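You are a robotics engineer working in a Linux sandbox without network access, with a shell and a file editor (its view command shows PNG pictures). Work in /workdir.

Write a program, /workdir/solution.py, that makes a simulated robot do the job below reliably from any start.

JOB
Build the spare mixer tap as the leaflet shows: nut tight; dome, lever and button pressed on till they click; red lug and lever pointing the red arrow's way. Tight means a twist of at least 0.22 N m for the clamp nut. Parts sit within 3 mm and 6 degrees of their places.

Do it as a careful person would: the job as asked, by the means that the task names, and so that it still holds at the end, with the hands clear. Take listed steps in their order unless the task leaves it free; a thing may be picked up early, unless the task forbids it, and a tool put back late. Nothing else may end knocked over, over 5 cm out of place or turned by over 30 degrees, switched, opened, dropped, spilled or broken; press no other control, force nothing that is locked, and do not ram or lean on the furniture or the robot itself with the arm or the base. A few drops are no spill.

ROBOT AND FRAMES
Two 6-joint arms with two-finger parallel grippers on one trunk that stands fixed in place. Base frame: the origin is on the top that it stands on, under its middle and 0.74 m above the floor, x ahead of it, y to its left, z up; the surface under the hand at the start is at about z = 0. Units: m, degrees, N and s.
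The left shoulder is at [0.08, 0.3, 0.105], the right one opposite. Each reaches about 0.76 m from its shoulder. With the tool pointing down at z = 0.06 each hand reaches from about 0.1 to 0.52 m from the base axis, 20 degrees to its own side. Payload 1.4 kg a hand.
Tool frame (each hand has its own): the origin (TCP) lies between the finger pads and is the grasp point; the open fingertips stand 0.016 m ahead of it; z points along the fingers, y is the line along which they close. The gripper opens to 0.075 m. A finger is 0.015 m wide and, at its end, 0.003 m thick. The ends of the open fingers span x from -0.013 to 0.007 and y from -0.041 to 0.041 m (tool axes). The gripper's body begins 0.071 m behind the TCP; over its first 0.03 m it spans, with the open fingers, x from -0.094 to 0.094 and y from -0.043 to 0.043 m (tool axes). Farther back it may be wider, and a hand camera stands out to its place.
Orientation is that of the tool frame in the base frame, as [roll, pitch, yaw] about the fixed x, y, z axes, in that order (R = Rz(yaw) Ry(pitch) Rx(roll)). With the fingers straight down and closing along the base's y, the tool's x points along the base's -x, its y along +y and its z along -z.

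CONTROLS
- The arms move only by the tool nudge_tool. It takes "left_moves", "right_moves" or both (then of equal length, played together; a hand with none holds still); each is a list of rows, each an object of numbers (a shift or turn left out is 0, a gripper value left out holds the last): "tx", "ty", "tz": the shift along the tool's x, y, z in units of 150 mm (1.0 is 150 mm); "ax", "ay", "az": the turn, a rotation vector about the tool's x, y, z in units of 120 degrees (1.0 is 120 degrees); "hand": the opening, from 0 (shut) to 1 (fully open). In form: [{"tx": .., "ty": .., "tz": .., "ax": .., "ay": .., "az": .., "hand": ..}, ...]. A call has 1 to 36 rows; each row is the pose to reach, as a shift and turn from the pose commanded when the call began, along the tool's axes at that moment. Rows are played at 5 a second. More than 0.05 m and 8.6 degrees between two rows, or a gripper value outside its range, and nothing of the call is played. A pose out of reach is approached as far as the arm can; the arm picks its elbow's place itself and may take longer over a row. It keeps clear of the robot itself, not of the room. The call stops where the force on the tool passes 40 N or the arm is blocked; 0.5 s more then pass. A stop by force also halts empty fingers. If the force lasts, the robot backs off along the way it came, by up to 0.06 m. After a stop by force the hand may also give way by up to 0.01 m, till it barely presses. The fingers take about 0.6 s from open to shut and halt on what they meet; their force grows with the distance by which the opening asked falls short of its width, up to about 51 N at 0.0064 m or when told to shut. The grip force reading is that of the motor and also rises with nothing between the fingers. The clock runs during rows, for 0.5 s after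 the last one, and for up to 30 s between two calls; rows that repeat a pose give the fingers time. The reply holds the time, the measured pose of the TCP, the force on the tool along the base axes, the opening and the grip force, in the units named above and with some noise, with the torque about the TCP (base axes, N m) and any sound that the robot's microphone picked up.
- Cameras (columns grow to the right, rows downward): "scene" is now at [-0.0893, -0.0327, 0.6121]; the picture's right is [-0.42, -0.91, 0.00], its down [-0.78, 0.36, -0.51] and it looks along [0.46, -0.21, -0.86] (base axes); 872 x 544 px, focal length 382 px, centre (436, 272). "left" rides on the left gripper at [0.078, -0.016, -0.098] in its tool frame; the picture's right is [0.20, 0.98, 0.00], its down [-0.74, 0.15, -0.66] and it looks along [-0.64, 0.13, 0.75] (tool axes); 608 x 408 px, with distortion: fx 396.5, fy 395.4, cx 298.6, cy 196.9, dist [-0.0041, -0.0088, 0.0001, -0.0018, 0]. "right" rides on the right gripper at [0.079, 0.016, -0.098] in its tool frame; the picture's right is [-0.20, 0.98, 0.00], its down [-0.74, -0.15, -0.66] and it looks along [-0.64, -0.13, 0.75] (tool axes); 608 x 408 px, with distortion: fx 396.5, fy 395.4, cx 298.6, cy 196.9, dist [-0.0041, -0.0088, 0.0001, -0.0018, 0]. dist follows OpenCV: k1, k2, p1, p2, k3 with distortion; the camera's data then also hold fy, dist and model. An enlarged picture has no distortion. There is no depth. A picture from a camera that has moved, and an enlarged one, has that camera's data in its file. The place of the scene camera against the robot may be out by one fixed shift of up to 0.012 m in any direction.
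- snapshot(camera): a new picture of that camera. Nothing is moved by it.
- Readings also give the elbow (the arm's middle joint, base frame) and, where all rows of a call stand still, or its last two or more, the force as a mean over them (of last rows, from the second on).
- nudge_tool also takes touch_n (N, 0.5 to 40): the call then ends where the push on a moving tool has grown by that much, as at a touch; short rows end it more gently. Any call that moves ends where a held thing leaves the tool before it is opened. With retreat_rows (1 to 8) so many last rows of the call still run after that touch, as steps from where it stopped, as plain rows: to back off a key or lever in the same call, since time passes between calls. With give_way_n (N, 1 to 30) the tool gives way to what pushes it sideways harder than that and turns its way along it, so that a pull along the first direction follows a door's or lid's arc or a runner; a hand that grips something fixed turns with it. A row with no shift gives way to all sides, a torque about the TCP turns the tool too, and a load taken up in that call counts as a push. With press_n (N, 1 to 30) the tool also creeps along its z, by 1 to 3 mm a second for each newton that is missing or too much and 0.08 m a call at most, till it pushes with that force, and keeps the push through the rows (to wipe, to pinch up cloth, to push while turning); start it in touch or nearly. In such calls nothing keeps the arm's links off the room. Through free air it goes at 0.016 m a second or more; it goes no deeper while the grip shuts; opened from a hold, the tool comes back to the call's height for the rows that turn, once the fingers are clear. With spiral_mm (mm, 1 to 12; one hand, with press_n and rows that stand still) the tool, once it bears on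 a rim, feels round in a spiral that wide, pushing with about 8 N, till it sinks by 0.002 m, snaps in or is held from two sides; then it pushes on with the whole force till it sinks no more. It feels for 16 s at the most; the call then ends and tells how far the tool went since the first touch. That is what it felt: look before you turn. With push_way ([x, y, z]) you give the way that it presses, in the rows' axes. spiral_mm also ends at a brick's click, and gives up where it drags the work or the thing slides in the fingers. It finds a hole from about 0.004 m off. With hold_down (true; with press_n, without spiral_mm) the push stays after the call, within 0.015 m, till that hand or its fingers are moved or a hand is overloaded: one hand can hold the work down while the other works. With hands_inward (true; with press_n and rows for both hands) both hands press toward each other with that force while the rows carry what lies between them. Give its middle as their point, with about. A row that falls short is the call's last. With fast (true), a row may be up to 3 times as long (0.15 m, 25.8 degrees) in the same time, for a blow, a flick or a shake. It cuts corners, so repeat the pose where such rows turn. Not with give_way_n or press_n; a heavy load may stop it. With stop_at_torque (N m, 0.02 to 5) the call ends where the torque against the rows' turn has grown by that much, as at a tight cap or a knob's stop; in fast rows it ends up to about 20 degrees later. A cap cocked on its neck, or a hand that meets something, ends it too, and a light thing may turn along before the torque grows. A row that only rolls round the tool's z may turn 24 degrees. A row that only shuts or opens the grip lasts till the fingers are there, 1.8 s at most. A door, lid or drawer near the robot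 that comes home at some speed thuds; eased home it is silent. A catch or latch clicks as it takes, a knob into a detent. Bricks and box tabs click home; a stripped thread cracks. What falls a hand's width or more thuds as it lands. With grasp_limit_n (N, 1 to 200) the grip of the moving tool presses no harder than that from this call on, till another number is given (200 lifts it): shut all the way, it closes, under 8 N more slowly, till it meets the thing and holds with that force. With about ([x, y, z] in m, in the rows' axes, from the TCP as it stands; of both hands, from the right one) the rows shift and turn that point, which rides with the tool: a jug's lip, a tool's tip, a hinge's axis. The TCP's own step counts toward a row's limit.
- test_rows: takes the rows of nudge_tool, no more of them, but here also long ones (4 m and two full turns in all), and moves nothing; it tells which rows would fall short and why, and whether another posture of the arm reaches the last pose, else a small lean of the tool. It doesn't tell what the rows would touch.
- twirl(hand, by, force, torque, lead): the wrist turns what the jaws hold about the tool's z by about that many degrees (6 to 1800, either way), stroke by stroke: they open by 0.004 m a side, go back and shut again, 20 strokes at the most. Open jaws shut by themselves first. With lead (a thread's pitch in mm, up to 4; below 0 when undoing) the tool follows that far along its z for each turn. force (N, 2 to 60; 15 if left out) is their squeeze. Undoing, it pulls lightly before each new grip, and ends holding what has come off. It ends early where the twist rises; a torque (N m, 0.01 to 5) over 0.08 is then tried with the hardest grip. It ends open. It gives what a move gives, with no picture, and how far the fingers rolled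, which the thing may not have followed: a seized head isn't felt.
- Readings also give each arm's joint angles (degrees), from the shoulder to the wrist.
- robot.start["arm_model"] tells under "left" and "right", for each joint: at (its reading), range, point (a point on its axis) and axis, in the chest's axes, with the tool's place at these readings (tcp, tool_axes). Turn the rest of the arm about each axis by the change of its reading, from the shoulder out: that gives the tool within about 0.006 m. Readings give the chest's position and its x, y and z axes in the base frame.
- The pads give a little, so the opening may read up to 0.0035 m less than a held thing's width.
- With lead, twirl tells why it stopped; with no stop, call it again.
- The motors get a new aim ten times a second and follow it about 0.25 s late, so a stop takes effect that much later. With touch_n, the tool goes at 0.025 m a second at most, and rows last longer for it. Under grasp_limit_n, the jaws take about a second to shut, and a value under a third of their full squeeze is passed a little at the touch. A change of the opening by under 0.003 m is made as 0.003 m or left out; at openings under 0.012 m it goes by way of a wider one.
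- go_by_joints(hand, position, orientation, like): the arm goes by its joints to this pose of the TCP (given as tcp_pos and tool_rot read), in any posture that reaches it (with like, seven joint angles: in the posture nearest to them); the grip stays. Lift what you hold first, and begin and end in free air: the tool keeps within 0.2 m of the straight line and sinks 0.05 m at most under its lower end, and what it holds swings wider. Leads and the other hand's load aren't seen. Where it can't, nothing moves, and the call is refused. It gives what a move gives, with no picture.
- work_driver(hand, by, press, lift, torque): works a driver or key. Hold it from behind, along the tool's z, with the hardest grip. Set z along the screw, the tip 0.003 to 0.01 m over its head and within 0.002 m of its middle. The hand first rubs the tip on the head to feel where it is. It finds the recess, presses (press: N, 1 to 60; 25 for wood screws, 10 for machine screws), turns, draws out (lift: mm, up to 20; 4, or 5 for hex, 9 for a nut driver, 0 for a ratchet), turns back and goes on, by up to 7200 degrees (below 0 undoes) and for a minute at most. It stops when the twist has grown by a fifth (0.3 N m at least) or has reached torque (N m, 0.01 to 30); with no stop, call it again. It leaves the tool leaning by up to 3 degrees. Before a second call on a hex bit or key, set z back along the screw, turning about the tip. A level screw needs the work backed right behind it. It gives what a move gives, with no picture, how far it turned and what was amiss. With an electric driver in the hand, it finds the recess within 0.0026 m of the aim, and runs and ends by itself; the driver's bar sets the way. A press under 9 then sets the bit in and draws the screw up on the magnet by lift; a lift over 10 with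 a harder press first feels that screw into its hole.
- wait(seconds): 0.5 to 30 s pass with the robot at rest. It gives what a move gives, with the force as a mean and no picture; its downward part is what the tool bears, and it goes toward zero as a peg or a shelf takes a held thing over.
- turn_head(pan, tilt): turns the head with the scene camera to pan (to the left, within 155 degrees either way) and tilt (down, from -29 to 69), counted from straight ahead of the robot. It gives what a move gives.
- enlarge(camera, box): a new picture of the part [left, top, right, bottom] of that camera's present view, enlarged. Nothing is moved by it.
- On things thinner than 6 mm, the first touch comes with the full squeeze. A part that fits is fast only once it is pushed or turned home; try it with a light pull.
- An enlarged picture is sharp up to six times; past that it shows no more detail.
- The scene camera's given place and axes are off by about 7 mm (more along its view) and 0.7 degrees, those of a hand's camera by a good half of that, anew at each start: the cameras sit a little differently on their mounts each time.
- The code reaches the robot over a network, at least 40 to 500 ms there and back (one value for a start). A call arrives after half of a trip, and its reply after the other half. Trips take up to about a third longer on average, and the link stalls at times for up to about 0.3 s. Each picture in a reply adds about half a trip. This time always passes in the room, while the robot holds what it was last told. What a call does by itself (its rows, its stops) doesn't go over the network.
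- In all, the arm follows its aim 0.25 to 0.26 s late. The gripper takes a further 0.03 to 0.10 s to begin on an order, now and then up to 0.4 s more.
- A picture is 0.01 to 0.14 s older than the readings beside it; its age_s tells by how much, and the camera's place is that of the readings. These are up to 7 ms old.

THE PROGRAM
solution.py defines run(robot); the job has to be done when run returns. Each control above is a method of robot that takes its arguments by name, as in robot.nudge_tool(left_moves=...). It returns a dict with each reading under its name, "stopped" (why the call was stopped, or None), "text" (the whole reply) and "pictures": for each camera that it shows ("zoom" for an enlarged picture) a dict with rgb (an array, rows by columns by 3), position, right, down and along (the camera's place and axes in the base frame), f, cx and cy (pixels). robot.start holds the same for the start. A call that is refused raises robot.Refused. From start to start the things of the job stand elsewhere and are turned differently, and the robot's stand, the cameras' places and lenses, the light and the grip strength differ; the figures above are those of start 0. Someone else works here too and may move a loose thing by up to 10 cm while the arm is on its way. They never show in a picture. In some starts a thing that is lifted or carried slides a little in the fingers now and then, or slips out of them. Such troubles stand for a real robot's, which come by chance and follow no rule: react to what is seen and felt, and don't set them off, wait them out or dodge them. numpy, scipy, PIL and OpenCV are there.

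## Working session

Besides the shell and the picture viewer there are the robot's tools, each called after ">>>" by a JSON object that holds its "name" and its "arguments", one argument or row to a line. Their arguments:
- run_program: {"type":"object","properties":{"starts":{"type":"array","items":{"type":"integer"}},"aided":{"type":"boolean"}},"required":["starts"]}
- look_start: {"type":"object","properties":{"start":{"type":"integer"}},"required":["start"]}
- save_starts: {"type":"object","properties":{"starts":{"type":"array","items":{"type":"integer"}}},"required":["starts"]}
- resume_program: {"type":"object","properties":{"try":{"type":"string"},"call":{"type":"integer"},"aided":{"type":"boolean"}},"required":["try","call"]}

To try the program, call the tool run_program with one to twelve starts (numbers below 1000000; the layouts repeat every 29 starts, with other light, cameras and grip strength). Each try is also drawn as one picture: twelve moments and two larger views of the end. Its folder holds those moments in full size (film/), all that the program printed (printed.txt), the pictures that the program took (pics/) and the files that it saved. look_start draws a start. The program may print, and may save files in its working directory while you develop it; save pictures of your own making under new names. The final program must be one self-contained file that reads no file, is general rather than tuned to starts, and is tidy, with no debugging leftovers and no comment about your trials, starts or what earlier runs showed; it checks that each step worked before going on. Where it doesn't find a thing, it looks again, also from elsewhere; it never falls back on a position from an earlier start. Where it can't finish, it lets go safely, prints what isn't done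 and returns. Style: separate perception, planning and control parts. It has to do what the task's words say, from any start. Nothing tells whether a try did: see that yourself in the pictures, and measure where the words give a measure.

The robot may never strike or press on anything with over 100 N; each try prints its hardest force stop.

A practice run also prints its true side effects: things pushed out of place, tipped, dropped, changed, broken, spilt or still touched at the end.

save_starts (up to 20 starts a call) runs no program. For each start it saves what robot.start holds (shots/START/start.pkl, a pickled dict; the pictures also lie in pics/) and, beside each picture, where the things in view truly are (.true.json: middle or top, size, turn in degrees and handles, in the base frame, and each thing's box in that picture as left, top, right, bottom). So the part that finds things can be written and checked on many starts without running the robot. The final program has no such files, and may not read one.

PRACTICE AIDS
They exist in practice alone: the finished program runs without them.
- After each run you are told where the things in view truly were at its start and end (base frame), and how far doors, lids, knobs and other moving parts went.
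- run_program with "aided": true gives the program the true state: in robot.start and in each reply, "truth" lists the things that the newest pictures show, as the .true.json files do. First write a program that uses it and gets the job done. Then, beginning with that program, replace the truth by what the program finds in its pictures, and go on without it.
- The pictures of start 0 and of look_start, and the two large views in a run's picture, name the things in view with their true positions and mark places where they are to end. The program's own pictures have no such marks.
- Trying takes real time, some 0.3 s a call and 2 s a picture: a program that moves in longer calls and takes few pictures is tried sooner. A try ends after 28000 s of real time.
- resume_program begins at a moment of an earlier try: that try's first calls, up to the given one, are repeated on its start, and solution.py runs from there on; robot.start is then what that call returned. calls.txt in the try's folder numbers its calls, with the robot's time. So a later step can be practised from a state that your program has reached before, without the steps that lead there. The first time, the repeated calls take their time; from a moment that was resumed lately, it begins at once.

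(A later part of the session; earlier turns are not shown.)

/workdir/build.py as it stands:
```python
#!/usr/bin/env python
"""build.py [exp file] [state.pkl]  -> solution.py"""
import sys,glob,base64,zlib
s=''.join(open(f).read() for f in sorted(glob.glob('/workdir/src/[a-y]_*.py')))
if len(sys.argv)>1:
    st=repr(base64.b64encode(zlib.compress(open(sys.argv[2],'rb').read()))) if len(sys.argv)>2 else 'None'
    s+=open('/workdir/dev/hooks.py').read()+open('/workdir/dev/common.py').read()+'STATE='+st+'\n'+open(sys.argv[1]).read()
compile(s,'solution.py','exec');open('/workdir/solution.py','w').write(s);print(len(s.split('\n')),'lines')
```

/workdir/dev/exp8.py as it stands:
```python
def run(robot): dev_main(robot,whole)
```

```bash
cd /workdir && sed -n 1,280p src/f_planning.py
```

```text
# ======================================================================================
# PLANNING: the room and the free paths through it
# ======================================================================================

FAR = 0.05
TRUNK_FOOT = disc(58, 0, 70)
ROBOT_SOLIDS = [TRUNK_FOOT, rod((0, 50), (-130, 560), 30), disc(110, 520, 700, x=-110)]
ARM_FOOT = [disc(55, -105, 40), block(-38, 38, -102, 102, -105, -95)]
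SHOULDER_MOTOR = disc(55, -55, 55, x=20)
BARRED = [TRUNK_FOOT, rod((-15, 50), (-170, 560), 39)] + [
    solid for base in ARM_BASES.values() for solid in placed([block(-37, 37, -112, 112, -105, -42)], base)]
SCENE_EYE = np.array([-0.09, -0.02, 0.61])
FOLDED = np.array([0, -30, 15, 70, 0, 0]) * DEG
PARKED = {"left": np.array([20, -40, 14, 15, 0, 0]) * DEG, "right": np.array([-20, -40, 14, 15, 0, 0]) * DEG}
BULK_BALLS = np.r_[BALL_FINGER == 0, np.ones(len(LINK_BALLS), bool)]
FINGERTIP_BALLS = ~BULK_BALLS & np.r_[HAND_BALLS[:, 2] > -0.01, np.zeros(len(LINK_BALLS), bool)]


def other_side(side):
    return "left" if side == "right" else "right"


def distance(solids, points, radii=0.0):
    """Gap between each ball and the nearest solid, FAR at the most."""
    flat = points.reshape(-1, 3).astype(np.float32)
    reach = FAR + np.max(radii)
    gaps = np.full(len(flat), reach, np.float32)
    if not len(flat):
        return gaps.reshape(points.shape[:-1])
    columns, low, high = flat.T.copy(), flat.min(0), flat.max(0)
    for T, half, rounding in solids:
        middle, size = T[:3, 3], np.abs(T[:3, :3]) @ half + reach
        if (middle + size < low).any() or (middle - size > high).any():
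            continue
        near = np.flatnonzero(np.abs(columns[2] - middle[2]) < size[2])
        for axis in (1, 0):
            near = near[np.abs(columns[axis, near] - middle[axis]) < size[axis]]
        x, y, z = (np.abs((flat[near] - middle) @ T[:3, :3]) - (half - (rounding, rounding, 0))).T
        side = np.hypot(np.maximum(x, 0), np.maximum(y, 0)) + np.minimum(np.maximum(x, y), 0) - rounding
        gap = np.hypot(np.maximum(side, 0), np.maximum(z, 0)) + np.minimum(np.maximum(side, z), 0)
        gaps[near] = np.minimum(gaps[near], gap)
    return np.minimum(gaps.reshape(points.shape[:-1]) - radii, FAR)


def barred_gaps(side, q, opening, other_arm=()):
    """Gap of each ball to where the robot's controller, which goes by its readings, does not let it come: near
    the trunk, the arms' feet, the arm's own upper link and the other arm."""
    (T, points, _), centres, hand = forward(q), ball_centres(q, opening), slice(len(HAND_BALLS))
    centres[..., CAMERA_BALLS, :] = carried(T, np.array([(75, 19 if side == "right" else -19, -133)]) * MM)
    gaps = distance([*BARRED, *other_arm], apply(ARM_BASES[side], centres), BALL_RADII)
    way, reach = np.diff(points[..., :2, :], axis=-2) / UPPER_ARM, centres[..., hand, :] - points[..., :1, :]
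    aside = reach - way * np.clip((reach * way).sum(-1, keepdims=True), 0, UPPER_ARM)
    gaps[..., hand] = np.minimum(gaps[..., hand], np.linalg.norm(aside, axis=-1) - BALL_RADII[hand] - 0.05)
    return gaps


def ball_solids(centres):
    """Solids for an arm whose balls stand at these centres."""
    chosen = np.r_[0, np.flatnonzero(BALL_FINGER < 0)[0], np.flatnonzero(BALL_RADII > 0.02)]
    return [(pose(centre), np.full(3, r), r) for centre, r in zip(centres[chosen], np.maximum(BALL_RADII[chosen], 0.04))]


class Thing:
    """A shape at a pose; fitted once it is part of the tap, lost when it has been missed there."""

    def __init__(self, shape, T, fitted=False):
        self.shape, self.T, self.fitted, self.lost = shape, T, fitted, False

    def solids(self):
        return placed(self.shape.solids, self.T)

    def middle(self):
        return apply(self.T, self.shape.middle)


class Room:
    """What is known to stand on the table, the mat's borders and what lies beyond them, and the arms."""

    def __init__(self):
        self.things, self.walls, self.arms = [], [], {}
        self.board = self.mat = None

    def set_mat(self, borders):
        """A wall stands along the mat's far side, and other people's things lie beyond its ends."""
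        self.mat, widths = borders, -borders[:, 2] - np.roll(borders[:, 2], 2)
        far = np.argmin(widths + 0.01 * borders[:, 2])
        self.walls = [solid for k, room, height in ((far, 0, 900), ((far + 1) % 4, 150, 180), (far - 1, 150, 180))
                      for solid in placed([block(room, room + 300, -1200, 1200, 0, height)],
                                          turn_z(math.atan2(borders[k, 1], borders[k, 0])) @ shift(x=-borders[k, 2]))]

    def mat_cells(self):
        """Points all over the mat that are within reach and not under a thing."""
        cells = lattice(np.arange(-0.1, 0.8, 0.025), np.arange(-0.9, 0.9, 0.025), 0.006)
        reach = np.min([np.linalg.norm(cells - arm.base[:3, 3], axis=1) for arm in self.arms.values()], axis=0)
        return cells[(cells[:, :2] @ self.mat[:, :2].T + self.mat[:, 2] < -0.02).all(1) & (reach < 0.66)
                     & (distance(self.solids() + self.arm_feet(), cells) > 0.008)]

    def arm_feet(self):
        return [solid for arm in self.arms.values() for solid in placed(ARM_FOOT, arm.foot)]

    def all(self, shape, fitted=False):
        return [thing for thing in self.things if thing.shape is shape and thing.fitted == fitted]

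    def solids(self, without=(), fitted=True):
        return ROBOT_SOLIDS + self.walls + [solid for thing in self.things if thing not in without
                                            and (fitted or not thing.fitted) for solid in thing.solids()]

    def supports(self, but=None):
        """The flat solids on which a part may lie."""
        counts = {BOARD: 1, STAND: 1, REST: 3, GASKET: 1, PLATE: 1}
        return [solid for thing in self.things if thing is not but for solid in thing.solids()[:counts.get(thing.shape, 0)]]

    def arm_solids(self, side, q):
        return ball_solids(self.arms[side].balls(q, FULL_OPENING)) + placed(ARM_FOOT, self.arms[side].foot)

    def space(self, side, without=(), other=None):
        """The free space of one arm, with the other one parked or at the given joints."""
        idle = other_side(side)
        q = PARKED[idle] if other is None else other
        others = self.arm_solids(idle, q) + placed([SHOULDER_MOTOR], self.arms[idle].foot @ turn_z(q[0]))
        as_read = [] if other is None else ball_solids(apply(ARM_BASES[idle], ball_centres(other, FULL_OPENING)))
        return Space(self.arms[side], self.solids(without) + others, self.solids(without, fitted=False) + others, as_read)

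    def tap_mesh(self, without=()):
        """The board with all that is fitted on it, in the board's frame."""
        return sum((thing.shape.mesh.at(inv(self.board.T) @ thing.T) for thing in self.things
                    if thing.fitted and thing is not self.board and thing not in without), BOARD.mesh)

    def seat(self, thing, height):
        """Notes a part as fitted at that height on the tap; the spout hangs a little in its bearing."""
        yaw = yaw_of(inv(self.board.T) @ thing.T) if thing.shape is SPOUT else 0.0
        thing.T = self.board.T @ shift(z=height) @ turn_z(yaw) @ turn_y(1.1 * DEG * (thing.shape is SPOUT))
        thing.fitted = True

    def move_board(self, T):
        change = T @ inv(self.board.T)
        for thing in self.things:
            if thing.fitted:
                thing.T = change @ thing.T

    def on_tap(self, T):
        return norm(T[:2, 3] - self.board.T[:2, 3]) < 0.012 and T[2, 3] > 0.03 and tilt_of(T) < 25 * DEG

    def on_peg(self, thing):
        return thing.shape is SPOUT and tilt_of(thing.T) < 8 * DEG and not self.on_tap(thing.T)

    def lift(self, thing):
        """How far a thing has to be raised straight up before it is free."""
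        if self.on_tap(thing.T):
            top = max(other.T[2, 3] + other.shape.top for other in self.things
                      if other.fitted and other.shape is not SPOUT)
            return max(0.01, top + 0.008 - thing.T[2, 3])
        return 0.08 if self.on_peg(thing) else 0.025


def apart(a, b):
    """Lengths of the moves from each of some sets of joints to each of some others."""
    return np.linalg.norm((np.array(a)[:, None] - np.array(b)) * (1.3, 1.3, 1, 0.7, 0.7, 0.5), axis=2)


def joined(corners):
    """A dense path of joints through these corner points."""
    return np.vstack([np.linspace(a, b, 25) for a, b in zip(corners, corners[1:])])


def passable(a, b, free):
    q = np.linspace(a, b, 3 + int(np.abs(a - b).max() / 0.02))
    return free(q).all()


def grow_together(start, goal, free):
    """Grows a tree of free moves from each end till they meet; gives the way through them, or None."""
    chance, trees, count = np.random.default_rng(0), ([[start]], [[goal]]), 24
    for round_ in range(50):
        own, other = trees[round_ % 2], trees[1 - round_ % 2]
        tips = np.array([chain[-1] for chain in own])
        share = np.clip(chance.uniform(-0.5, 1.5, (count, 1)), 0, 1)
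        aims = np.where(chance.random((count, 1)) < 0.6, start + share * (goal - start), chance.choice(tips, count))
        aims += min(0.6, 0.2 + 0.03 * round_) * (chance.normal(size=(count, 6)) * (0.6, 1, 1, 0.8, 0.5, 0.7)
                                                 - (0, 0.6, 0.2, 0.2, 0, 0))
        nearest = apart(aims, tips).argmin(1)
        steps = aims - tips[nearest]
        steps /= np.maximum(1, np.abs(steps).max(1, keepdims=True) / 0.4)
        ways = tips[nearest, None] + np.linspace(0.05, 1, 20)[:, None] * steps[:, None]
        passed = np.cumprod(free(ways.reshape(-1, 6)).reshape(count, -1), axis=1).sum(1)
        grown = [own[k] + [way[n - 1 if n == len(way) else 2 * n // 3]] for k, way, n in zip(nearest, ways, passed) if n > 3]
        own += grown
        if grown:
            lengths = apart([chain[-1] for chain in grown], [chain[-1] for chain in other])
            for k in chance.permutation(len(grown))[:6]:
                way = grown[k] + other[lengths[k].argmin()][::-1]
                if passable(grown[k][-1], way[len(grown[k])], free):
                    return way[::-1] if round_ % 2 else way
    return None


def shortened(corners, free):
    """The same way with its detours cut off."""
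    for _ in range(3):
        if len(corners) == 2:
            break
        points = [a + share * (b - a) for a, b in zip(corners, corners[1:]) for share in (0, 0.5)] + [corners[-1]]
        corners, k = [points[0]], 0
        while k < len(points) - 1:
            k = next((n for n in range(len(points) - 1, k + 2 - k % 2, -1) if passable(points[k], points[n], free)),
                     k + 2 - k % 2)
            corners.append(points[k])
    return corners


class Space:
    """Collision tests for one arm."""

    def __init__(self, arm, solids, loose=(), barred=()):
        self.arm, self.loose, self.barred = arm, loose, barred
        self.solids = solids + placed([block(-38, 38, -102, 102, -105, -98)], arm.foot)
        self.column = placed([disc(46, -105, 50)], arm.foot)

    def gaps(self, q, opening):
        """Gap of each ball of hand and links to the room, the table and the robot itself."""
        centres, hand = self.arm.balls(q, opening), slice(len(HAND_BALLS))
        gaps = np.min([distance(self.solids, centres, BALL_RADII), centres[..., 2] - BALL_RADII,
                       barred_gaps(self.arm.side, q, opening, self.barred)], axis=0)
        gaps[..., hand] = np.minimum(gaps[..., hand], distance(self.column, centres[..., hand, :], BALL_RADII[hand]))
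        return gaps

    def load_gap(self, T, shape, solids=None):
        """Least gap of a shape at these poses."""
        return distance((self.solids if solids is None else solids) + self.column, carried(T, shape.skin)).min(-1)

    def crowding(self, q, opening, give):
        """Cost of standing at these joints: nothing in free air, infinite within a margin of a collision; give is
        taken off that margin."""
        gaps = self.gaps(q, opening) + give
        cost = (np.clip(1 - gaps / np.where(FINGERTIP_BALLS, 0.005, 0.014), 0, 1) ** 2 *
                np.where(FINGERTIP_BALLS, 0.25, 1.5)).sum(-1)
        cost += 6 * np.clip(1 - gaps[..., BULK_BALLS].min(-1) / 0.007, 0, 1) ** 2
        return np.where((gaps > np.where(FINGERTIP_BALLS, -0.0012, 0.002)).all(-1), cost, np.inf)

    def sight_gap(self, q, point, eye=SCENE_EYE):
        """How near the arm, save for its fingertips, comes to the line from an eye to a point."""
        centres, way = self.arm.balls(q, 0.03)[..., ~FINGERTIP_BALLS, :] - point, unit(eye - point)[..., None, :]
        along = np.maximum((centres * way).sum(-1, keepdims=True), 0)
        return (np.linalg.norm(centres - along * way, axis=-1) - BALL_RADII[~FINGERTIP_BALLS]).min(-1)

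    def clearance(self, q, opening, load):
        gap = self.gaps(q, opening).min(-1)
        if load is not None:
            shape, held = load
            T = self.arm.tool(q) @ held
            gap = np.minimum(gap, np.minimum(self.load_gap(T, shape), carried(T, shape.skin)[..., 2].min(-1)))
        return gap

    def path(self, start, goal, opening, load=None, margin=0.022):
        """Corner points of a free way between two sets of joints, or None."""
        ends = np.array([start, goal])
        end_gaps, end_points = self.clearance(ends, opening, load), self.arm.tool(ends)[:, :3, 3]
        least = min(0, self.arm.margin(ends).min()) - 1e-6

        def free(q):
            away = np.linalg.norm(self.arm.tool(q)[:, None, :3, 3] - end_points, axis=2)
            needed = np.minimum(margin, (0.7 * np.maximum(end_gaps, 0) + np.minimum(end_gaps, 0) + 0.2 * away).min(1))
            return (self.clearance(q, opening, load) >= needed - 0.0005) & (self.arm.margin(q) >= least)

        corners = [start, goal] if passable(start, goal, free) else grow_together(start, goal, free)
        if corners is None:
            return self.path(start, goal, opening, load, margin / 2) if margin > 0.008 else None
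        return shortened(corners, free)

    def posture_cost(self, stations, least=2 * DEG, give=0.0):
        """Cost of tool poses that follow each other: stations are (stack of poses, openings or None)."""
        joints = [self.arm.joints(T) for T, _ in stations]
        margin = np.min([self.arm.margin(q) for q in joints], axis=0)
        cost = np.where(margin > least, 3 * np.clip(1 - margin / (10 * DEG), 0, 1) ** 2, np.inf)
        cost += 0.3 * np.nan_to_num(joints[0][..., 5] / 2) ** 2
        for q, (_, opening) in zip(joints, stations):
            if opening is not None:
                alive = np.isfinite(cost)
```

```bash
cd /workdir && python build.py dev/exp8.py && cat dev/r.sh && sed -n 70,140p dev/hooks.py | cut -c1-260
```

```text
3423 lines
r () 
{ 
    awk -v a=$2 -v b=$3 '{ if (match($0,/\[[0-9]+ /)) n=substr($0,RSTART+1,RLENGTH-2)+0 } n>=a && n<=b' runs/$1/out.txt | grep -v "travel\|\] tap " | cut -c1-${4:-175}
}
    pickle.dump(st, open('state_%03d_%s.pkl' % (CALLS[0], tag.replace(' ', '_')), 'wb'))
def load_state(w, blob):
    st = pickle.loads(zlib.decompress(base64.b64decode(blob))); CALLS[0] = st['calls']
    w.room.things = [Thing(SHAPES[n], T, f) for n, T, f in st['world']['things']]
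    for t, l in zip(w.room.things, st['lost']): t.lost = l
    w.room.__dict__.update(st['room']); w.room.board = w.room.all(BOARD, True)[0]
    JOB[0].surveyor.__dict__.update(st['surveyor']); JOB[0].done = st['done']
    for k, d in st['lenses'].items():
        w.rig.lenses[k] = object.__new__(View); w.rig.lenses[k].__dict__.update(d)
    w.head.__dict__.update(st['head'])
    for s, (h, a) in st['hands'].items():
        w.hands[s].__dict__.update(h); w.hands[s].arm.__dict__.update(a); w.hands[s].arm.adopt(w.hands[s].arm.x)
    for s, (i, h) in st['world']['loads'].items(): w.hands[s].load, w.hands[s].held = w.room.things[i], h
TRUE_SHAPES = {'mixer tap body': BOARD, 'deck gasket': GASKET, 'deck plate': PLATE, 'swivel spout': SPOUT, 'bearing ring': RING, 'tap cartridge': CARTRIDGE, 'clamp nut': NUT, 'dome cover': DOME, 'steel lever': LEVER, 'lever button': BUTTON, 'spout stand': STAN
def truths(r):
    t = r.get('truth', []); return t['things'] if isinstance(t, dict) else t
def thing_of(t):
    sh = TRUE_SHAPES[t['name']]; yaw = t['yaw'] * DEG
    R = turn_z(yaw if sh in (STAND, REST) else yaw + 90 * DEG if sh is LEAFLET else yaw - 90 * DEG)
    mid = sh.middle
    if sh is SPOUT:
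        mid = np.array([.0855, 0, .063]); R = R @ (turn_y(t['tilt'] * DEG) if t['tilt'] < 60 else turn_x(90 * DEG))
    T = pose(t['centre']) @ R @ pose(-mid)
    if sh is not SPOUT and t['tilt'] < 3: T[2, 3] = t['foot_top_z'][0]
    return Thing(sh, T)
def show_truth(w, name=None):
    r = w.rig.call('snapshot', camera='scene')
    for t in truths(r):
        if t['name'] in TRUE_SHAPES and (name is None or TRUE_SHAPES[t['name']].name == name): print('   truth', t['name'], t['centre'], t['yaw'], t['tilt'], t['foot_top_z'], {k: v for k, v in t.items() if k not in ('name', 'centre', 'yaw', 'tilt', 'foot_top_z
def state(h, tag=''):
    print('  ', now(), tag, 'miss', offset(h.arm.tool(h.goal), h.tool()) * U6, 'F', h.reading('force'), 'M', h.reading('moment'), 'op %.1f' % (h.opening() * 1e3), h.reading('gripper_force'))
JOB=[None]
def dev_main(robot, body):
    if STATE:
        dummy = dict(rgb=np.zeros((4, 4, 3), np.uint8), f=1, cx=1, cy=1, right=(1, 0, 0), down=(0, 1, 0), along=(0, 0, 1), position=(0, 0, 0))
        robot.start['pictures'] = {k: dummy for k in ('left', 'right', 'scene')}
    job = JOB[0] = Job(robot); w = WORKER[0] = job.worker
    if STATE:
        load_state(w, STATE)
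    try: body(job)
    except Exception: traceback.print_exc(file=OUT); NOTES.append('EXC ' + traceback.format_exc()[-120:])
    pickle.dump(LOG, open('log.pkl', 'wb'))
    OUT.close()
    _print('done', job.done, ' | '.join(NOTES)[:700])

_watch = Head.picture
def _watched(self, around=None):
    v = _watch(self, around); v.n = CALLS[0]; w = WORKER[0]
    LOG[-1].update(C=v.T, side='scene', world=world_of(w), tools={s: (h.tool(), h.opening()) for s, h in w.hands.items()}, qs={s: h.q() for s, h in w.hands.items()})
    return v
Head.picture = _watched
wrap_fn('locate_held',lambda r,*a:(print(now(),'held %.2f'%r[1].support,r[1].count,r[1].x*U6),draw_fit('held',r[1])))
wrap_fn('locate_fit',lambda r,v,b,*a:print(now(),'tap',len(v),offset(b@shift(z=.13),r[0]@shift(z=.13))*U6,r[1] is not None))
wrap_fn('locate_tap',lambda r,v,*a:print(now(),'  tapfit %.2f'%r[1].support,r[1].count,r[1].x*U6))
def _tri(r,a,b,shape,held):
    r=r[0],r[2]
    print(now(),'TRI',shape.name,np.round(r[1].supports,2),r[1].count,r[1].x[:6]*U6,'depth %.2f'%(r[1].x[6]*1e3))
    if not hasattr(r[1],'traces'): return
    ims=[]
    for k,(view,_,_) in enumerate(r[1].scene(r[1].x)):
        im=view.rgb.copy()
        for p,h in zip(r[1].traces[k].uv,r[1].hits[k]):cv2.circle(im,(int(p[0]*8),int(p[1]*8)),9,(0,255,255) if h else (255,0,255),-1,cv2.LINE_AA,3)
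        ims.append(cv2.resize(im,(608,408)))
    cv2.imwrite('fit_%03d_tri.jpg'%CALLS[0],np.hstack(ims)[:,:,::-1])
wrap_fn('triangulate',_tri)
wrap_fn('witness_view',lambda r,*a:print(now(),'witness',None if r is None else r/DEG))
def _surveyed(r,s,*a):
    print('== survey',now(),'lack',[p.shape.name for p in s.lacking()],(s.odds>0).sum(),(s.odds>1).sum())
wrap_method(Surveyor,'survey',_surveyed)
wrap_method(Surveyor,'search_by_hand',_surveyed)
wrap_method(Surveyor,'forget',lambda r,s,t:print('   forget',t.shape.name,t.T[:3,3]*1e3))
```

>>> {"name": "run_program", "arguments": {
  "starts": [204,209,205,212,213,214,215,216,217,218,219,220],
  "aided": false
}}

```text
start 204: the program ran to its end; ended at 906 s after 528 calls; force stops 0; side effects: none; picture: runs/054_start204/film.png
truly, at the start (base frame, m): mixer tap body middle [0.329, 0.231, 0.064], turned -81.0 degrees; deck gasket middle [0.29, 0.468, 0.016], turned 6.0 degrees; deck plate middle [0.28, 0.559, 0.02], turned 6.0 degrees; bearing ring middle [0.317, 0.003, 0.004], turned -156.0 degrees; swivel spout middle [0.5, -0.089, 0.028], turned 112.0 degrees; bearing ring middle [0.327, -0.247, 0.004], turned -91.0 degrees; tap cartridge middle [0.029, -0.107, 0.026], turned 132.0 degrees; clamp nut middle [0.129, 0.066, 0.009], turned 5.0 degrees; dome cover middle [0.107, -0.158, 0.013], turned -9.0 degrees; steel lever middle [0.17, -0.065, 0.017], turned 112.0 degrees; lever button middle [0.46, 0.36, 0.005], turned 106.0 degrees; leaflet middle [0.604, 0.27, 0.133], turned -90.0 degrees; spout stand middle [0.502, -0.11, 0.029], turned -61.0 degrees; plate rest middle [0.285, 0.514, 0.007], turned -84.0 degrees
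truly, at the end (base frame, m): mixer tap body middle [0.329, 0.231, 0.064], turned -81.0 degrees; deck gasket middle [0.33, 0.232, 0.043], turned -81.0 degrees; deck plate middle [0.328, 0.232, 0.051], turned -81.0 degrees; bearing ring middle [0.329, 0.231, 0.06], turned -148.0 degrees; swivel spout middle [0.244, 0.217, 0.125], turned -81.0 degrees; bearing ring middle [0.329, 0.232, 0.109], turned -81.0 degrees; dome cover middle [0.329, 0.231, 0.127], turned 101.0 degrees; steel lever middle [0.304, 0.228, 0.159], turned -80.0 degrees; lever button middle [0.329, 0.232, 0.169], turned 114.0 degrees
done 10 102 feel deck True | 174 right arm was stopped: stopped in row 4 (right hand): the arm was blocked; the commanded pose is now the measured one. | 189 right arm was stopped: stopped in row 2 (right hand): the arm was blocked; the commanded pose is now the measured one. | 191 While clearing up, the right arm was stopped: stopped in row 4 (right hand): the arm was blocked; the commanded pose is now the measured one. | 528 The tap is built.

start 209: the program ran to its end; ended at 821 s after 488 calls; force stops 0; side effects: none; picture: runs/054_start209/film.png
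truly, at the start (base frame, m): mixer tap body middle [0.321, -0.16, 0.064], turned 88.0 degrees; deck gasket middle [0.34, 0.098, 0.016], turned 4.0 degrees; deck plate middle [0.335, 0.189, 0.02], turned 4.0 degrees; bearing ring middle [0.165, -0.342, 0.004], turned 61.0 degrees; swivel spout middle [0.484, -0.604, 0.029], turned 66.0 degrees; bearing ring middle [0.575, -0.434, 0.004], turned -80.0 degrees; tap cartridge middle [0.168, -0.141, 0.026], turned 106.0 degrees; clamp nut middle [0.46, -0.31, 0.009], turned 59.0 degrees; dome cover middle [0.094, -0.512, 0.013], turned -161.0 degrees; steel lever middle [0.25, -0.561, 0.017], turned -150.0 degrees; lever button middle [0.268, -0.432, 0.005], turned 179.0 degrees; plate rest middle [0.337, 0.143, 0.007], turned -86.0 degrees; spout stand middle [0.453, -0.495, 0.029], turned -90.0 degrees
truly, at the end (base frame, m): mixer tap body middle [0.321, -0.16, 0.064], turned 88.0 degrees; deck gasket middle [0.32, -0.159, 0.043], turned -92.0 degrees; deck plate middle [0.32, -0.16, 0.051], turned 88.0 degrees; bearing ring middle [0.321, -0.16, 0.11], turned 43.0 degrees; swivel spout middle [0.407, -0.162, 0.125], turned 89.0 degrees; bearing ring middle [0.321, -0.16, 0.06], turned -46.0 degrees; tap cartridge middle [0.323, -0.16, 0.131], turned 87.0 degrees; dome cover middle [0.321, -0.16, 0.127], turned -53.0 degrees; steel lever middle [0.346, -0.161, 0.159], turned 88.0 degrees; lever button middle [0.321, -0.16, 0.169], turned -123.0 degrees
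done 10 94 deck plate slipped out of the fingers. | 158 feel bear True | 195 feel spou True | 200 feel spou True | 204 feel spou True | 488 The tap is built.

start 205: the program ran to its end; ended at 784 s after 496 calls; force stops 0; side effects: none; picture: runs/054_start205/film.png
truly, at the start (base frame, m): mixer tap body middle [0.381, 0.193, 0.064], turned -96.0 degrees; deck gasket middle [0.246, 0.457, 0.016], turned -19.0 degrees; deck plate middle [0.276, 0.544, 0.02], turned -19.0 degrees; bearing ring middle [0.549, -0.001, 0.004], turned 164.0 degrees; swivel spout middle [0.427, -0.197, 0.031], turned -174.0 degrees; bearing ring middle [0.205, 0.206, 0.004], turned 134.0 degrees; tap cartridge middle [0.257, 0.104, 0.026], turned 175.0 degrees; clamp nut middle [0.284, -0.104, 0.009], turned 61.0 degrees; dome cover middle [0.348, -0.223, 0.013], turned 0.0 degrees; steel lever middle [0.105, -0.136, 0.017], turned 102.0 degrees; lever button middle [0.333, -0.05, 0.005], turned -101.0 degrees; leaflet middle [0.605, 0.282, 0.133], turned -90.0 degrees; spout stand middle [0.448, -0.11, 0.029], turned -88.0 degrees; plate rest middle [0.261, 0.5, 0.007], turned -109.0 degrees
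truly, at the end (base frame, m): mixer tap body middle [0.381, 0.193, 0.064], turned -96.0 degrees; deck gasket middle [0.381, 0.194, 0.043], turned -96.0 degrees; deck plate middle [0.382, 0.194, 0.051], turned -96.0 degrees; bearing ring middle [0.381, 0.193, 0.11], turned 140.0 degrees; swivel spout middle [0.295, 0.202, 0.125], turned -96.0 degrees; bearing ring middle [0.382, 0.193, 0.06], turned 108.0 degrees; tap cartridge middle [0.38, 0.193, 0.131], turned -94.0 degrees; dome cover middle [0.381, 0.193, 0.127], turned 84.0 degrees; steel lever middle [0.357, 0.196, 0.159], turned -96.0 degrees; lever button middle [0.381, 0.193, 0.169], turned -66.0 degrees
done 10 108 feel deck True | 387 left arm was stopped: out of reach. | 496 The tap is built.

start 212: the program ran to its end; ended at 1048 s after 554 calls; force stops 0; side effects: none; picture: runs/054_start212/film.png
truly, at the start (base frame, m): mixer tap body middle [0.312, -0.134, 0.064], turned 173.0 degrees; deck gasket middle [0.249, 0.061, 0.016], turned -22.0 degrees; deck plate middle [0.283, 0.147, 0.02], turned -22.0 degrees; bearing ring middle [0.489, -0.664, 0.004], turned -156.0 degrees; swivel spout middle [0.481, -0.499, 0.077], turned 4.0 degrees; bearing ring middle [0.216, -0.292, 0.004], turned -40.0 degrees; tap cartridge middle [0.287, -0.554, 0.026], turned 78.0 degrees; clamp nut middle [0.371, -0.55, 0.009], turned 35.0 degrees; dome cover middle [0.119, -0.48, 0.013], turned 4.0 degrees; steel lever middle [0.198, -0.597, 0.017], turned -113.0 degrees; lever button middle [0.367, -0.455, 0.005], turned 18.0 degrees; plate rest middle [0.266, 0.104, 0.007], turned -112.0 degrees; spout stand middle [0.481, -0.492, 0.029], turned -86.0 degrees
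truly, at the end (base frame, m): mixer tap body middle [0.312, -0.134, 0.064], turned 173.0 degrees; deck gasket middle [0.312, -0.134, 0.043], turned -7.0 degrees; deck plate middle [0.311, -0.134, 0.051], turned -6.0 degrees; bearing ring middle [0.311, -0.134, 0.11], turned -78.0 degrees; swivel spout middle [0.322, -0.049, 0.125], turned 173.0 degrees; bearing ring middle [0.312, -0.135, 0.06], turned 58.0 degrees; tap cartridge middle [0.312, -0.133, 0.131], turned 173.0 degrees; clamp nut middle [0.312, -0.134, 0.126], turned 91.0 degrees; dome cover middle [0.312, -0.134, 0.127], turned 25.0 degrees; steel lever middle [0.315, -0.11, 0.159], turned 173.0 degrees; lever button middle [0.312, -0.135, 0.169], turned 82.0 degrees
done 10 11 board was not found. | 20 While looking round, the board was not found. | 103 feel gask True | 274 feel bear False | 354 feel clam True | 358 feel clam False | 415 dome is not where it was. | 554 The tap is built.

start 213: the program ran to its end; ended at 960 s after 464 calls; force stops 0; side effects: none; picture: runs/054_start213/film.png
truly, at the start (base frame, m): mixer tap body middle [0.297, 0.086, 0.064], turned -154.0 degrees; deck gasket middle [0.259, 0.386, 0.016], turned 12.0 degrees; deck plate middle [0.241, 0.476, 0.02], turned 12.0 degrees; bearing ring middle [0.333, -0.216, 0.004], turned 105.0 degrees; swivel spout middle [0.348, -0.149, 0.031], turned 72.0 degrees; bearing ring middle [0.175, -0.297, 0.004], turned 69.0 degrees; tap cartridge middle [0.064, -0.154, 0.026], turned -130.0 degrees; clamp nut middle [0.126, -0.136, 0.009], turned -8.0 degrees; dome cover middle [0.312, -0.348, 0.013], turned 57.0 degrees; steel lever middle [0.598, -0.138, 0.017], turned 150.0 degrees; lever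 button middle [0.345, -0.101, 0.005], turned -145.0 degrees; spout stand middle [0.435, -0.19, 0.029], turned -92.0 degrees; leaflet middle [0.586, 0.217, 0.133], turned -90.0 degrees; plate rest middle [0.25, 0.431, 0.007], turned -78.0 degrees
truly, at the end (base frame, m): mixer tap body middle [0.297, 0.086, 0.064], turned -154.0 degrees; deck gasket middle [0.298, 0.086, 0.043], turned -154.0 degrees; deck plate middle [0.297, 0.085, 0.051], turned 26.0 degrees; bearing ring middle [0.297, 0.086, 0.06], turned 151.0 degrees; swivel spout middle [0.26, 0.164, 0.125], turned -155.0 degrees; bearing ring middle [0.297, 0.086, 0.11], turned 79.0 degrees; tap cartridge middle [0.297, 0.087, 0.131], turned -155.0 degrees; clamp nut middle [0.297, 0.086, 0.126], turned 8.0 degrees; dome cover middle [0.297, 0.086, 0.127], turned 124.0 degrees; steel lever middle [0.287, 0.108, 0.159], turned -155.0 degrees; lever button middle [0.297, 0.086, 0.169], turned -140.0 degrees
done 10 143 feel bear False | 464 The tap is built.

start 214: the program ran to its end; ended at 886 s after 450 calls; force stops 0; side effects: none; picture: runs/054_start214/film.png
truly, at the start (base frame, m): mixer tap body middle [0.186, 0.009, 0.064], turned 87.0 degrees; deck gasket middle [0.314, 0.301, 0.016], turned 27.0 degrees; deck plate middle [0.272, 0.383, 0.02], turned 27.0 degrees; bearing ring middle [0.409, -0.116, 0.004], turned 86.0 degrees; swivel spout middle [0.437, -0.305, 0.077], turned -2.0 degrees; bearing ring middle [0.331, -0.422, 0.004], turned -54.0 degrees; tap cartridge middle [0.643, -0.175, 0.026], turned -142.0 degrees; clamp nut middle [0.393, -0.013, 0.009], turned -4.0 degrees; dome cover middle [0.327, -0.326, 0.013], turned -78.0 degrees;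 steel lever middle [0.219, -0.345, 0.017], turned -59.0 degrees; lever button middle [0.246, -0.233, 0.005], turned -20.0 degrees; spout stand middle [0.437, -0.298, 0.029], turned -92.0 degrees; plate rest middle [0.293, 0.342, 0.007], turned -63.0 degrees; leaflet middle [0.605, 0.083, 0.133], turned -91.0 degrees
truly, at the end (base frame, m): mixer tap body middle [0.186, 0.009, 0.064], turned 87.0 degrees; deck gasket middle [0.185, 0.01, 0.043], turned -93.0 degrees; deck plate middle [0.185, 0.01, 0.051], turned -93.0 degrees; bearing ring middle [0.185, 0.009, 0.06], turned 122.0 degrees; swivel spout middle [0.272, 0.002, 0.125], turned 86.0 degrees; bearing ring middle [0.186, 0.009, 0.11], turned 31.0 degrees; clamp nut middle [0.186, 0.009, 0.126], turned -34.0 degrees; dome cover middle [0.186, 0.009, 0.127], turned -12.0 degrees; steel lever middle [0.211, 0.007, 0.159], turned 86.0 degrees; lever button middle [0.186, 0.009, 0.169], turned 66.0 degrees
done 10 79 feel gask True | 107 feel deck True | 450 The tap is built.

start 215: the program ran to its end; ended at 807 s after 454 calls; force stops 0; side effects: none; picture: runs/054_start215/film.png
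truly, at the start (base frame, m): mixer tap body middle [0.25, -0.042, 0.064], turned -94.0 degrees; deck gasket middle [0.248, 0.207, 0.016], turned 0.0 degrees; deck plate middle [0.248, 0.299, 0.02], turned 0.0 degrees; bearing ring middle [0.172, -0.301, 0.004], turned 51.0 degrees; swivel spout middle [0.41, -0.39, 0.024], turned -89.0 degrees; bearing ring middle [0.036, -0.098, 0.004], turned -6.0 degrees; tap cartridge middle [0.397, -0.033, 0.026], turned 128.0 degrees; clamp nut middle [0.387, -0.157, 0.009], turned -141.0 degrees; steel lever middle [0.188, -0.539, 0.017], turned -68.0 degrees; lever button middle [0.51, -0.236, 0.005], turned -150.0 degrees; spout stand middle [0.377, -0.38, 0.029], turned -74.0 degrees; plate rest middle [0.248, 0.253, 0.007], turned -90.0 degrees; leaflet middle [0.551, 0.008, 0.133], turned -91.0 degrees
truly, at the end (base frame, m): mixer tap body middle [0.25, -0.042, 0.064], turned -94.0 degrees; deck gasket middle [0.25, -0.041, 0.043], turned -94.0 degrees; deck plate middle [0.25, -0.041, 0.051], turned -94.0 degrees; bearing ring middle [0.25, -0.042, 0.11], turned 54.0 degrees; swivel spout middle [0.164, -0.036, 0.125], turned -94.0 degrees; bearing ring middle [0.25, -0.042, 0.06], turned -7.0 degrees; tap cartridge middle [0.249, -0.042, 0.131], turned -94.0 degrees; clamp nut middle [0.25, -0.042, 0.126], turned -131.0 degrees; dome cover middle [0.25, -0.042, 0.127], turned -67.0 degrees; steel lever middle [0.225, -0.04, 0.159], turned -94.0 degrees; lever button middle [0.25, -0.042, 0.169], turned 177.0 degrees
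done 10 454 The tap is built.

start 216: the program ran to its end; ended at 1020 s after 575 calls; force stops 0; side effects: none; picture: runs/054_start216/film.png
truly, at the start (base frame, m): mixer tap body middle [0.312, 0.227, 0.064], turned -88.0 degrees; deck gasket middle [0.294, 0.481, 0.016], turned -11.0 degrees; deck plate middle [0.311, 0.571, 0.02], turned -11.0 degrees; bearing ring middle [0.44, 0.188, 0.004], turned -11.0 degrees; swivel spout middle [0.528, -0.077, 0.027], turned -108.0 degrees; bearing ring middle [0.181, 0.022, 0.004], turned -149.0 degrees; tap cartridge middle [0.159, -0.185, 0.026], turned -63.0 degrees; clamp nut middle [0.14, 0.133, 0.009], turned -136.0 degrees; dome cover middle [0.307, -0.002, 0.013], turned -86.0 degrees; steel lever middle [0.134, -0.065, 0.017], turned -67.0 degrees; lever button middle [0.616, -0.078, 0.005], turned -101.0 degrees; leaflet middle [0.604, 0.27, 0.133], turned -90.0 degrees; spout stand middle [0.527, -0.106, 0.029], turned -69.0 degrees; plate rest middle [0.303, 0.526, 0.007], turned -101.0 degrees
truly, at the end (base frame, m): mixer tap body middle [0.312, 0.227, 0.064], turned -88.0 degrees; deck gasket middle [0.313, 0.227, 0.043], turned -88.0 degrees; deck plate middle [0.312, 0.227, 0.051], turned -88.0 degrees; bearing ring middle [0.312, 0.227, 0.11], turned 17.0 degrees; swivel spout middle [0.226, 0.225, 0.125], turned -89.0 degrees; bearing ring middle [0.312, 0.227, 0.06], turned -114.0 degrees; tap cartridge middle [0.311, 0.227, 0.131], turned -88.0 degrees; clamp nut middle [0.312, 0.227, 0.126], turned -140.0 degrees; dome cover middle [0.312, 0.227, 0.127], turned -151.0 degrees; steel lever middle [0.287, 0.226, 0.159], turned -89.0 degrees; lever button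 middle [0.312, 0.227, 0.169], turned -46.0 degrees
done 10 386 dome slipped out of the fingers. | 436 lever slipped out of the fingers. | 525 button is not where it was. | 575 The tap is built.

start 217: the program ran to its end; ended at 856 s after 464 calls; force stops 0; side effects: none; picture: runs/054_start217/film.png
truly, at the start (base frame, m): mixer tap body middle [0.318, 0.235, 0.064], turned 86.0 degrees; deck gasket middle [0.359, 0.493, 0.016], turned 11.0 degrees; deck plate middle [0.341, 0.583, 0.02], turned 11.0 degrees; bearing ring middle [0.458, 0.087, 0.004], turned 58.0 degrees; swivel spout middle [0.52, -0.087, 0.077], turned 10.0 degrees; bearing ring middle [0.222, -0.243, 0.004], turned -101.0 degrees; tap cartridge middle [0.426, -0.034, 0.026], turned 85.0 degrees; clamp nut middle [0.136, -0.043, 0.009], turned 7.0 degrees; dome cover middle [0.146, 0.037, 0.013], turned 42.0 degrees; steel lever middle [0.108, -0.13, 0.017], turned -159.0 degrees; lever button middle [0.214, 0.028, 0.005], turned 150.0 degrees; leaflet middle [0.604, 0.27, 0.133], turned -90.0 degrees; plate rest middle [0.35, 0.538, 0.007], turned -79.0 degrees; spout stand middle [0.519, -0.081, 0.029], turned -80.0 degrees
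truly, at the end (base frame, m): mixer tap body middle [0.318, 0.235, 0.064], turned 86.0 degrees; deck gasket middle [0.318, 0.236, 0.043], turned -94.0 degrees; deck plate middle [0.317, 0.236, 0.051], turned -94.0 degrees; bearing ring middle [0.318, 0.235, 0.06], turned 84.0 degrees; swivel spout middle [0.404, 0.23, 0.125], turned 86.0 degrees; bearing ring middle [0.318, 0.235, 0.11], turned -27.0 degrees; dome cover middle [0.318, 0.235, 0.127], turned 97.0 degrees; steel lever middle [0.343, 0.233, 0.159], turned 86.0 degrees; lever button middle [0.318, 0.235, 0.169], turned -164.0 degrees
done 10 106 feel deck True | 185 feel spou True | 464 The tap is built.

start 218: the program ran to its end; ended at 762 s after 463 calls; force stops 0; side effects: none; picture: runs/054_start218/film.png
truly, at the start (base frame, m): mixer tap body middle [0.306, 0.028, 0.064], turned -92.0 degrees; deck gasket middle [0.324, 0.274, 0.016], turned -6.0 degrees; deck plate middle [0.334, 0.365, 0.02], turned -6.0 degrees; bearing ring middle [0.204, -0.205, 0.004], turned -103.0 degrees; swivel spout middle [0.62, -0.302, 0.023], turned 31.0 degrees; bearing ring middle [0.235, -0.39, 0.004], turned -79.0 degrees; tap cartridge middle [0.444, -0.052, 0.026], turned 168.0 degrees; clamp nut middle [0.338, -0.225, 0.009], turned -111.0 degrees; dome cover middle [0.346, -0.375, 0.013], turned 127.0 degrees; steel lever middle [0.069, -0.097, 0.017], turned -37.0 degrees; lever button middle [0.14, -0.179, 0.005], turned -62.0 degrees; plate rest middle [0.329, 0.319, 0.007], turned -96.0 degrees; spout stand middle [0.523, -0.304, 0.029], turned -76.0 degrees; leaflet middle [0.59, 0.142, 0.133], turned -89.0 degrees
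truly, at the end (base frame, m): mixer tap body middle [0.306, 0.028, 0.064], turned -92.0 degrees; deck gasket middle [0.306, 0.029, 0.043], turned -92.0 degrees; deck plate middle [0.306, 0.028, 0.051], turned -92.0 degrees; bearing ring middle [0.306, 0.028, 0.06], turned -56.0 degrees; swivel spout middle [0.219, 0.03, 0.125], turned -92.0 degrees; bearing ring middle [0.305, 0.028, 0.11], turned 21.0 degrees; tap cartridge middle [0.304, 0.028, 0.131], turned -92.0 degrees; dome cover middle [0.306, 0.028, 0.127], turned -166.0 degrees; steel lever middle [0.281, 0.029, 0.159], turned -92.0 degrees; lever button middle [0.306, 0.028, 0.169], turned -36.0 degrees
done 10 463 The tap is built.

start 219: the program ran to its end; ended at 807 s after 513 calls; force stops 0; side effects: none; picture: runs/054_start219/film.png
truly, at the start (base frame, m): mixer tap body middle [0.254, 0.195, 0.064], turned -144.0 degrees; deck gasket middle [0.537, 0.3, 0.016], turned -36.0 degrees; deck plate middle [0.59, 0.375, 0.02], turned -36.0 degrees; bearing ring middle [0.134, -0.102, 0.004], turned 83.0 degrees; swivel spout middle [0.461, 0.133, 0.023], turned 133.0 degrees; bearing ring middle [0.305, 0.019, 0.004], turned -64.0 degrees; tap cartridge middle [0.351, -0.21, 0.026], turned 0.0 degrees; clamp nut middle [0.058, 0.093, 0.009], turned 106.0 degrees; dome cover middle [0.235, -0.058, 0.013], turned -163.0 degrees; steel lever middle [-0.021, -0.114, 0.017], turned -136.0 degrees; lever button middle [0.342, -0.298, 0.005], turned -167.0 degrees; spout stand middle [0.253, -0.175, 0.029], turned -135.0 degrees; plate rest middle [0.563, 0.337, 0.007], turned -126.0 degrees; leaflet middle [0.618, -0.024, 0.133], turned -135.0 degrees
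truly, at the end (base frame, m): mixer tap body middle [0.254, 0.195, 0.064], turned -144.0 degrees; deck gasket middle [0.254, 0.195, 0.043], turned 36.0 degrees; deck plate middle [0.255, 0.195, 0.051], turned 36.0 degrees; bearing ring middle [0.254, 0.195, 0.06], turned 157.0 degrees; swivel spout middle [0.203, 0.265, 0.125], turned -144.0 degrees; bearing ring middle [0.254, 0.196, 0.11], turned -31.0 degrees; dome cover middle [0.254, 0.195, 0.127], turned -128.0 degrees; steel lever middle [0.239, 0.215, 0.159], turned -143.0 degrees; lever button middle [0.254, 0.195, 0.169], turned -71.0 degrees
done 10 109 feel deck True | 513 The tap is built.

start 220: the program ran to its end; ended at 705 s after 441 calls; force stops 0; side effects: none; picture: runs/054_start220/film.png
truly, at the start (base frame, m): mixer tap body middle [0.245, 0.022, 0.064], turned 141.0 degrees; deck gasket middle [0.319, 0.293, 0.016], turned 20.0 degrees; deck plate middle [0.287, 0.379, 0.02], turned 20.0 degrees; bearing ring middle [0.295, -0.194, 0.004], turned 174.0 degrees; swivel spout middle [0.567, -0.328, 0.048], turned -164.0 degrees; bearing ring middle [0.304, -0.337, 0.004], turned -135.0 degrees; tap cartridge middle [0.2, -0.244, 0.026], turned 157.0 degrees; clamp nut middle [0.387, -0.233, 0.009], turned -96.0 degrees; dome cover middle [0.311, -0.452, 0.013], turned -98.0 degrees; steel lever middle [0.39, -0.326, 0.017], turned -174.0 degrees; lever button middle [0.132, -0.201, 0.005], turned -136.0 degrees; plate rest middle [0.303, 0.336, 0.007], turned -70.0 degrees; spout stand middle [0.519, -0.301, 0.029], turned -92.0 degrees; leaflet middle [0.582, 0.122, 0.133], turned -85.0 degrees
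truly, at the end (base frame, m): mixer tap body middle [0.245, 0.022, 0.064], turned 141.0 degrees; deck gasket middle [0.245, 0.022, 0.043], turned -38.0 degrees; deck plate middle [0.245, 0.022, 0.051], turned -39.0 degrees; bearing ring middle [0.245, 0.022, 0.06], turned -174.0 degrees; swivel spout middle [0.299, 0.09, 0.125], turned 142.0 degrees; bearing ring middle [0.245, 0.022, 0.11], turned -75.0 degrees; tap cartridge middle [0.247, 0.023, 0.131], turned 141.0 degrees; clamp nut middle [0.245, 0.022, 0.126], turned -49.0 degrees; dome cover middle [0.245, 0.022, 0.127], turned -6.0 degrees; steel lever middle [0.261, 0.041, 0.159], turned 141.0 degrees; lever button middle [0.246, 0.022, 0.169], turned -46.0 degrees
done 10 138 feel bear True | 178 feel spou False | 218 feel bear True | 441 The tap is built.
```

```bash
cd /workdir && . dev/r.sh && r 054_start212 0 32 200; echo ------; r 054_start204 160 200 260
```

```text
[5 12s] front board 0.42 181 [ 315.09 -135.13   23.23] 84 1 [-11.91   6.87  23.23   0.5   -0.51   1.58]
[8 16s] front board 0.43 159 [ 324.8  -128.     -2.83] 83 1 [-8.2   5.   -2.83  0.01  0.92  0.88]
[11 20s] front board 0.50 185 [ 317.32 -142.07   -2.71] 83 1 [-6.68  8.93 -2.71  0.71  0.51  0.72]
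Trying again, as the board was not found.
[14 24s] front board 0.42 181 [ 314.45 -135.02   24.21] 84 1 [-12.55   6.98  24.21   0.29  -0.43   1.5 ]
[17 28s] front board 0.43 155 [ 321.3  -132.14   21.48] 84 1 [-11.7    0.86  21.48   0.08  -0.62   1.71]
[20 32s] front board 0.50 185 [ 317.75 -142.01   -3.52] 83 1 [-6.25  5.99 -3.52  0.71  0.52  0.73]
While looking round, the board was not found.
[23 36s] front board 0.44 163 [ 317.91 -133.96    2.67] 83 1 [-9.09  8.04  2.67  0.23  0.63  0.75]
[26 40s] front board 0.44 154 [ 324.59 -128.13   -2.15] -97 1 [-8.41  4.87 -2.15  0.09  0.89  0.88]
[29 44s] front board 0.52 192 [ 317.59 -142.04   -3.26] 83 1 [-6.41  5.96 -3.26  0.72  0.51  0.74]
[31 44s] board 0.50 186 [ 5.05 -6.53 -9.59 -0.14 -0.48  0.34]
------
[161 255s]   tapfit 0.69 121 [-0.07 -0.04  0.07  0.05  0.02  0.1 ]
[161 255s] held 0.77 237 [-0.5   1.93 -1.31  0.61  0.04 -0.33]
[161 255s]   tapfit 0.69 120 [-0.08 -0.04  0.07  0.05  0.02  0.1 ]
[161 255s]   tapfit 0.90 164 [ 0.74 -0.53 -2.29  0.21  0.47 -0.14]
[161 255s] TRI spout [0.77 0.71] 379 [-0.04 -0.    0.06  0.08  0.01 -0.09] depth 5.80
   [163 259s] settled miss [-0.17  0.53 -0.49 -0.1   0.02  0.1 ] F [-0.5  0.9 -3.6] M [-0.02 -0.01 -0.04] op 23.8 58.2
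[165 259s]   tapfit 0.70 118 [-0.03 -0.01  0.04  0.03  0.03  0.09]
[165 259s] held 0.75 230 [ 0.4   1.11  0.68 -0.3  -0.01  0.1 ]
[165 259s]   tapfit 0.83 143 [ 0.59 -0.29 -1.88  0.12  0.41 -0.14]
[165 259s] TRI spout [0.77 0.66] 373 [ 0.04 -0.09  0.12  0.05  0.1   0.06] depth 6.51
   [168 264s] settled miss [-0.   -0.05 -2.51 -0.11 -0.03 -0.04] F [ 0.5  1.3 -3.9] M [0.   0.03 0.03] op 23.8 58.0
[170 264s]   tapfit 0.70 137 [-0.13 -0.1   0.14 -0.01  0.03  0.08]
[170 264s] held 0.78 235 [ 0.03  0.66  0.23 -0.28  0.03  0.17]
[170 264s]   tapfit 0.86 146 [ 0.71 -0.28 -2.12  0.17  0.46 -0.15]
[170 264s] TRI spout [0.76 0.71] 368 [-0.04 -0.13  0.11  0.6   0.08 -0.48] depth 6.55
   [171 267s] lower to 134.8 lag -2.3 miss [ 0.45  0.38 -2.17  0.11 -0.03 -0.34] F [ 1.1  2.3 -2.9] M [-0.08 -0.01  0.  ] op 23.8 58.0
   [173 269s] settled miss [-0.59 -0.32  1.92  0.03  0.18  0.25] F [-0.8 -1.  -3.2] M [-0.06  0.02 -0.03] op 23.8 57.9
  [174 270.9] stopped in row 4 (right hand): the arm was blocked; the commanded pose is now the measured one stops so far: 1 | stopped in row 4 (right hand): the arm was blocked; the commanded pose is now the measured one
Trying again, as the right arm was stopped: stopped in row 4 (right hand): the arm was blocked; the commanded pose is now the measured one.
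  [175 271.8] None stops so far: 1
  [176 275.6] None stops so far: 1
  [177 277.1] None stops so far: 1
  [178 278.6] None stops so far: 1
  [179 282.1] None stops so far: 1
  [180 285.5] None stops so far: 1
  [181 288.6] None stops so far: 1
[183 289s] front board 0.96 350 [327.95 238.38  -0.05] -171 0 [ 0.06  0.04 -0.05 -0.05 -0.06 -0.04]
== survey [184 289s] lack [] 336 53
  [185 294.0] None stops so far: 1
  [186 297.7] None stops so far: 1
[187 298s]   tapfit 0.84 153 [-0.25 -0.29  0.32 -0.03 -0.   -0.  ]
[187 298s] held 0.81 226 [-1.11 -1.78 -1.5   0.39 -0.21 -0.01]
[187 298s]   tapfit 0.85 156 [-0.26 -0.29  0.33 -0.04 -0.   -0.  ]
  [188 299.9] None stops so far: 1
  [189 301.5] stopped in row 2 (right hand): the arm was blocked; the commanded pose is now the measured one stops so far: 2 | stopped in row 2 (right hand): the arm was blocked; the commanded pose is now the measured one
Trying again, as the right arm was stopped: stopped in row 2 (right hand): the arm was blocked; the commanded pose is now the measured one.
  [190 303.2] None stops so far: 2
  [191 305.2] stopped in row 4 (right hand): the arm was blocked; the commanded pose is now the measured one stops so far: 3 | stopped in row 4 (right hand): the arm was blocked; the commanded pose is now the measured one
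While clearing up, the right arm was stopped: stopped in row 4 (right hand): the arm was blocked; the commanded pose is now the measured one.
  [192 306.8] None stops so far: 3
  [193 308.5] None stops so far: 3
  [194 313.1] None stops so far: 3
[195 313s] held 0.20 26 [ -0.56  -0.83  -0.35  -0.14 -11.12   3.09]
  [196 315.9] None stops so far: 3
   [196 316s] lower to 12.3 lag 4.8 miss [ 5.2   2.69  7.1   1.36 -0.65 -0.05] F [ 0.6 -0.7 -2.1] M [-0.12  0.12 -0.01] op 23.8 58.3
  [197 317.4] None stops so far: 3
   [197 317s] bear [3.] at 12.3 lag 4.7 miss [ 4.8   2.47  2.18  1.15 -0.68  0.16] F [ 0.5  0.5 -2.4] M [-0.04  0.12 -0.05] op 23.8 58.0
  [198 318.8] None stops so far: 3
  [199 319.9] None stops so far: 3
   [199 320s] fingers miss [ 1.56  0.55 -0.88  0.53  0.61 -0.13] F [ 0.2 -0.6 -0.5] M [-0.01  0.01  0.01] op 39.8 0.0
  [200 321.4] None stops so far: 3
```

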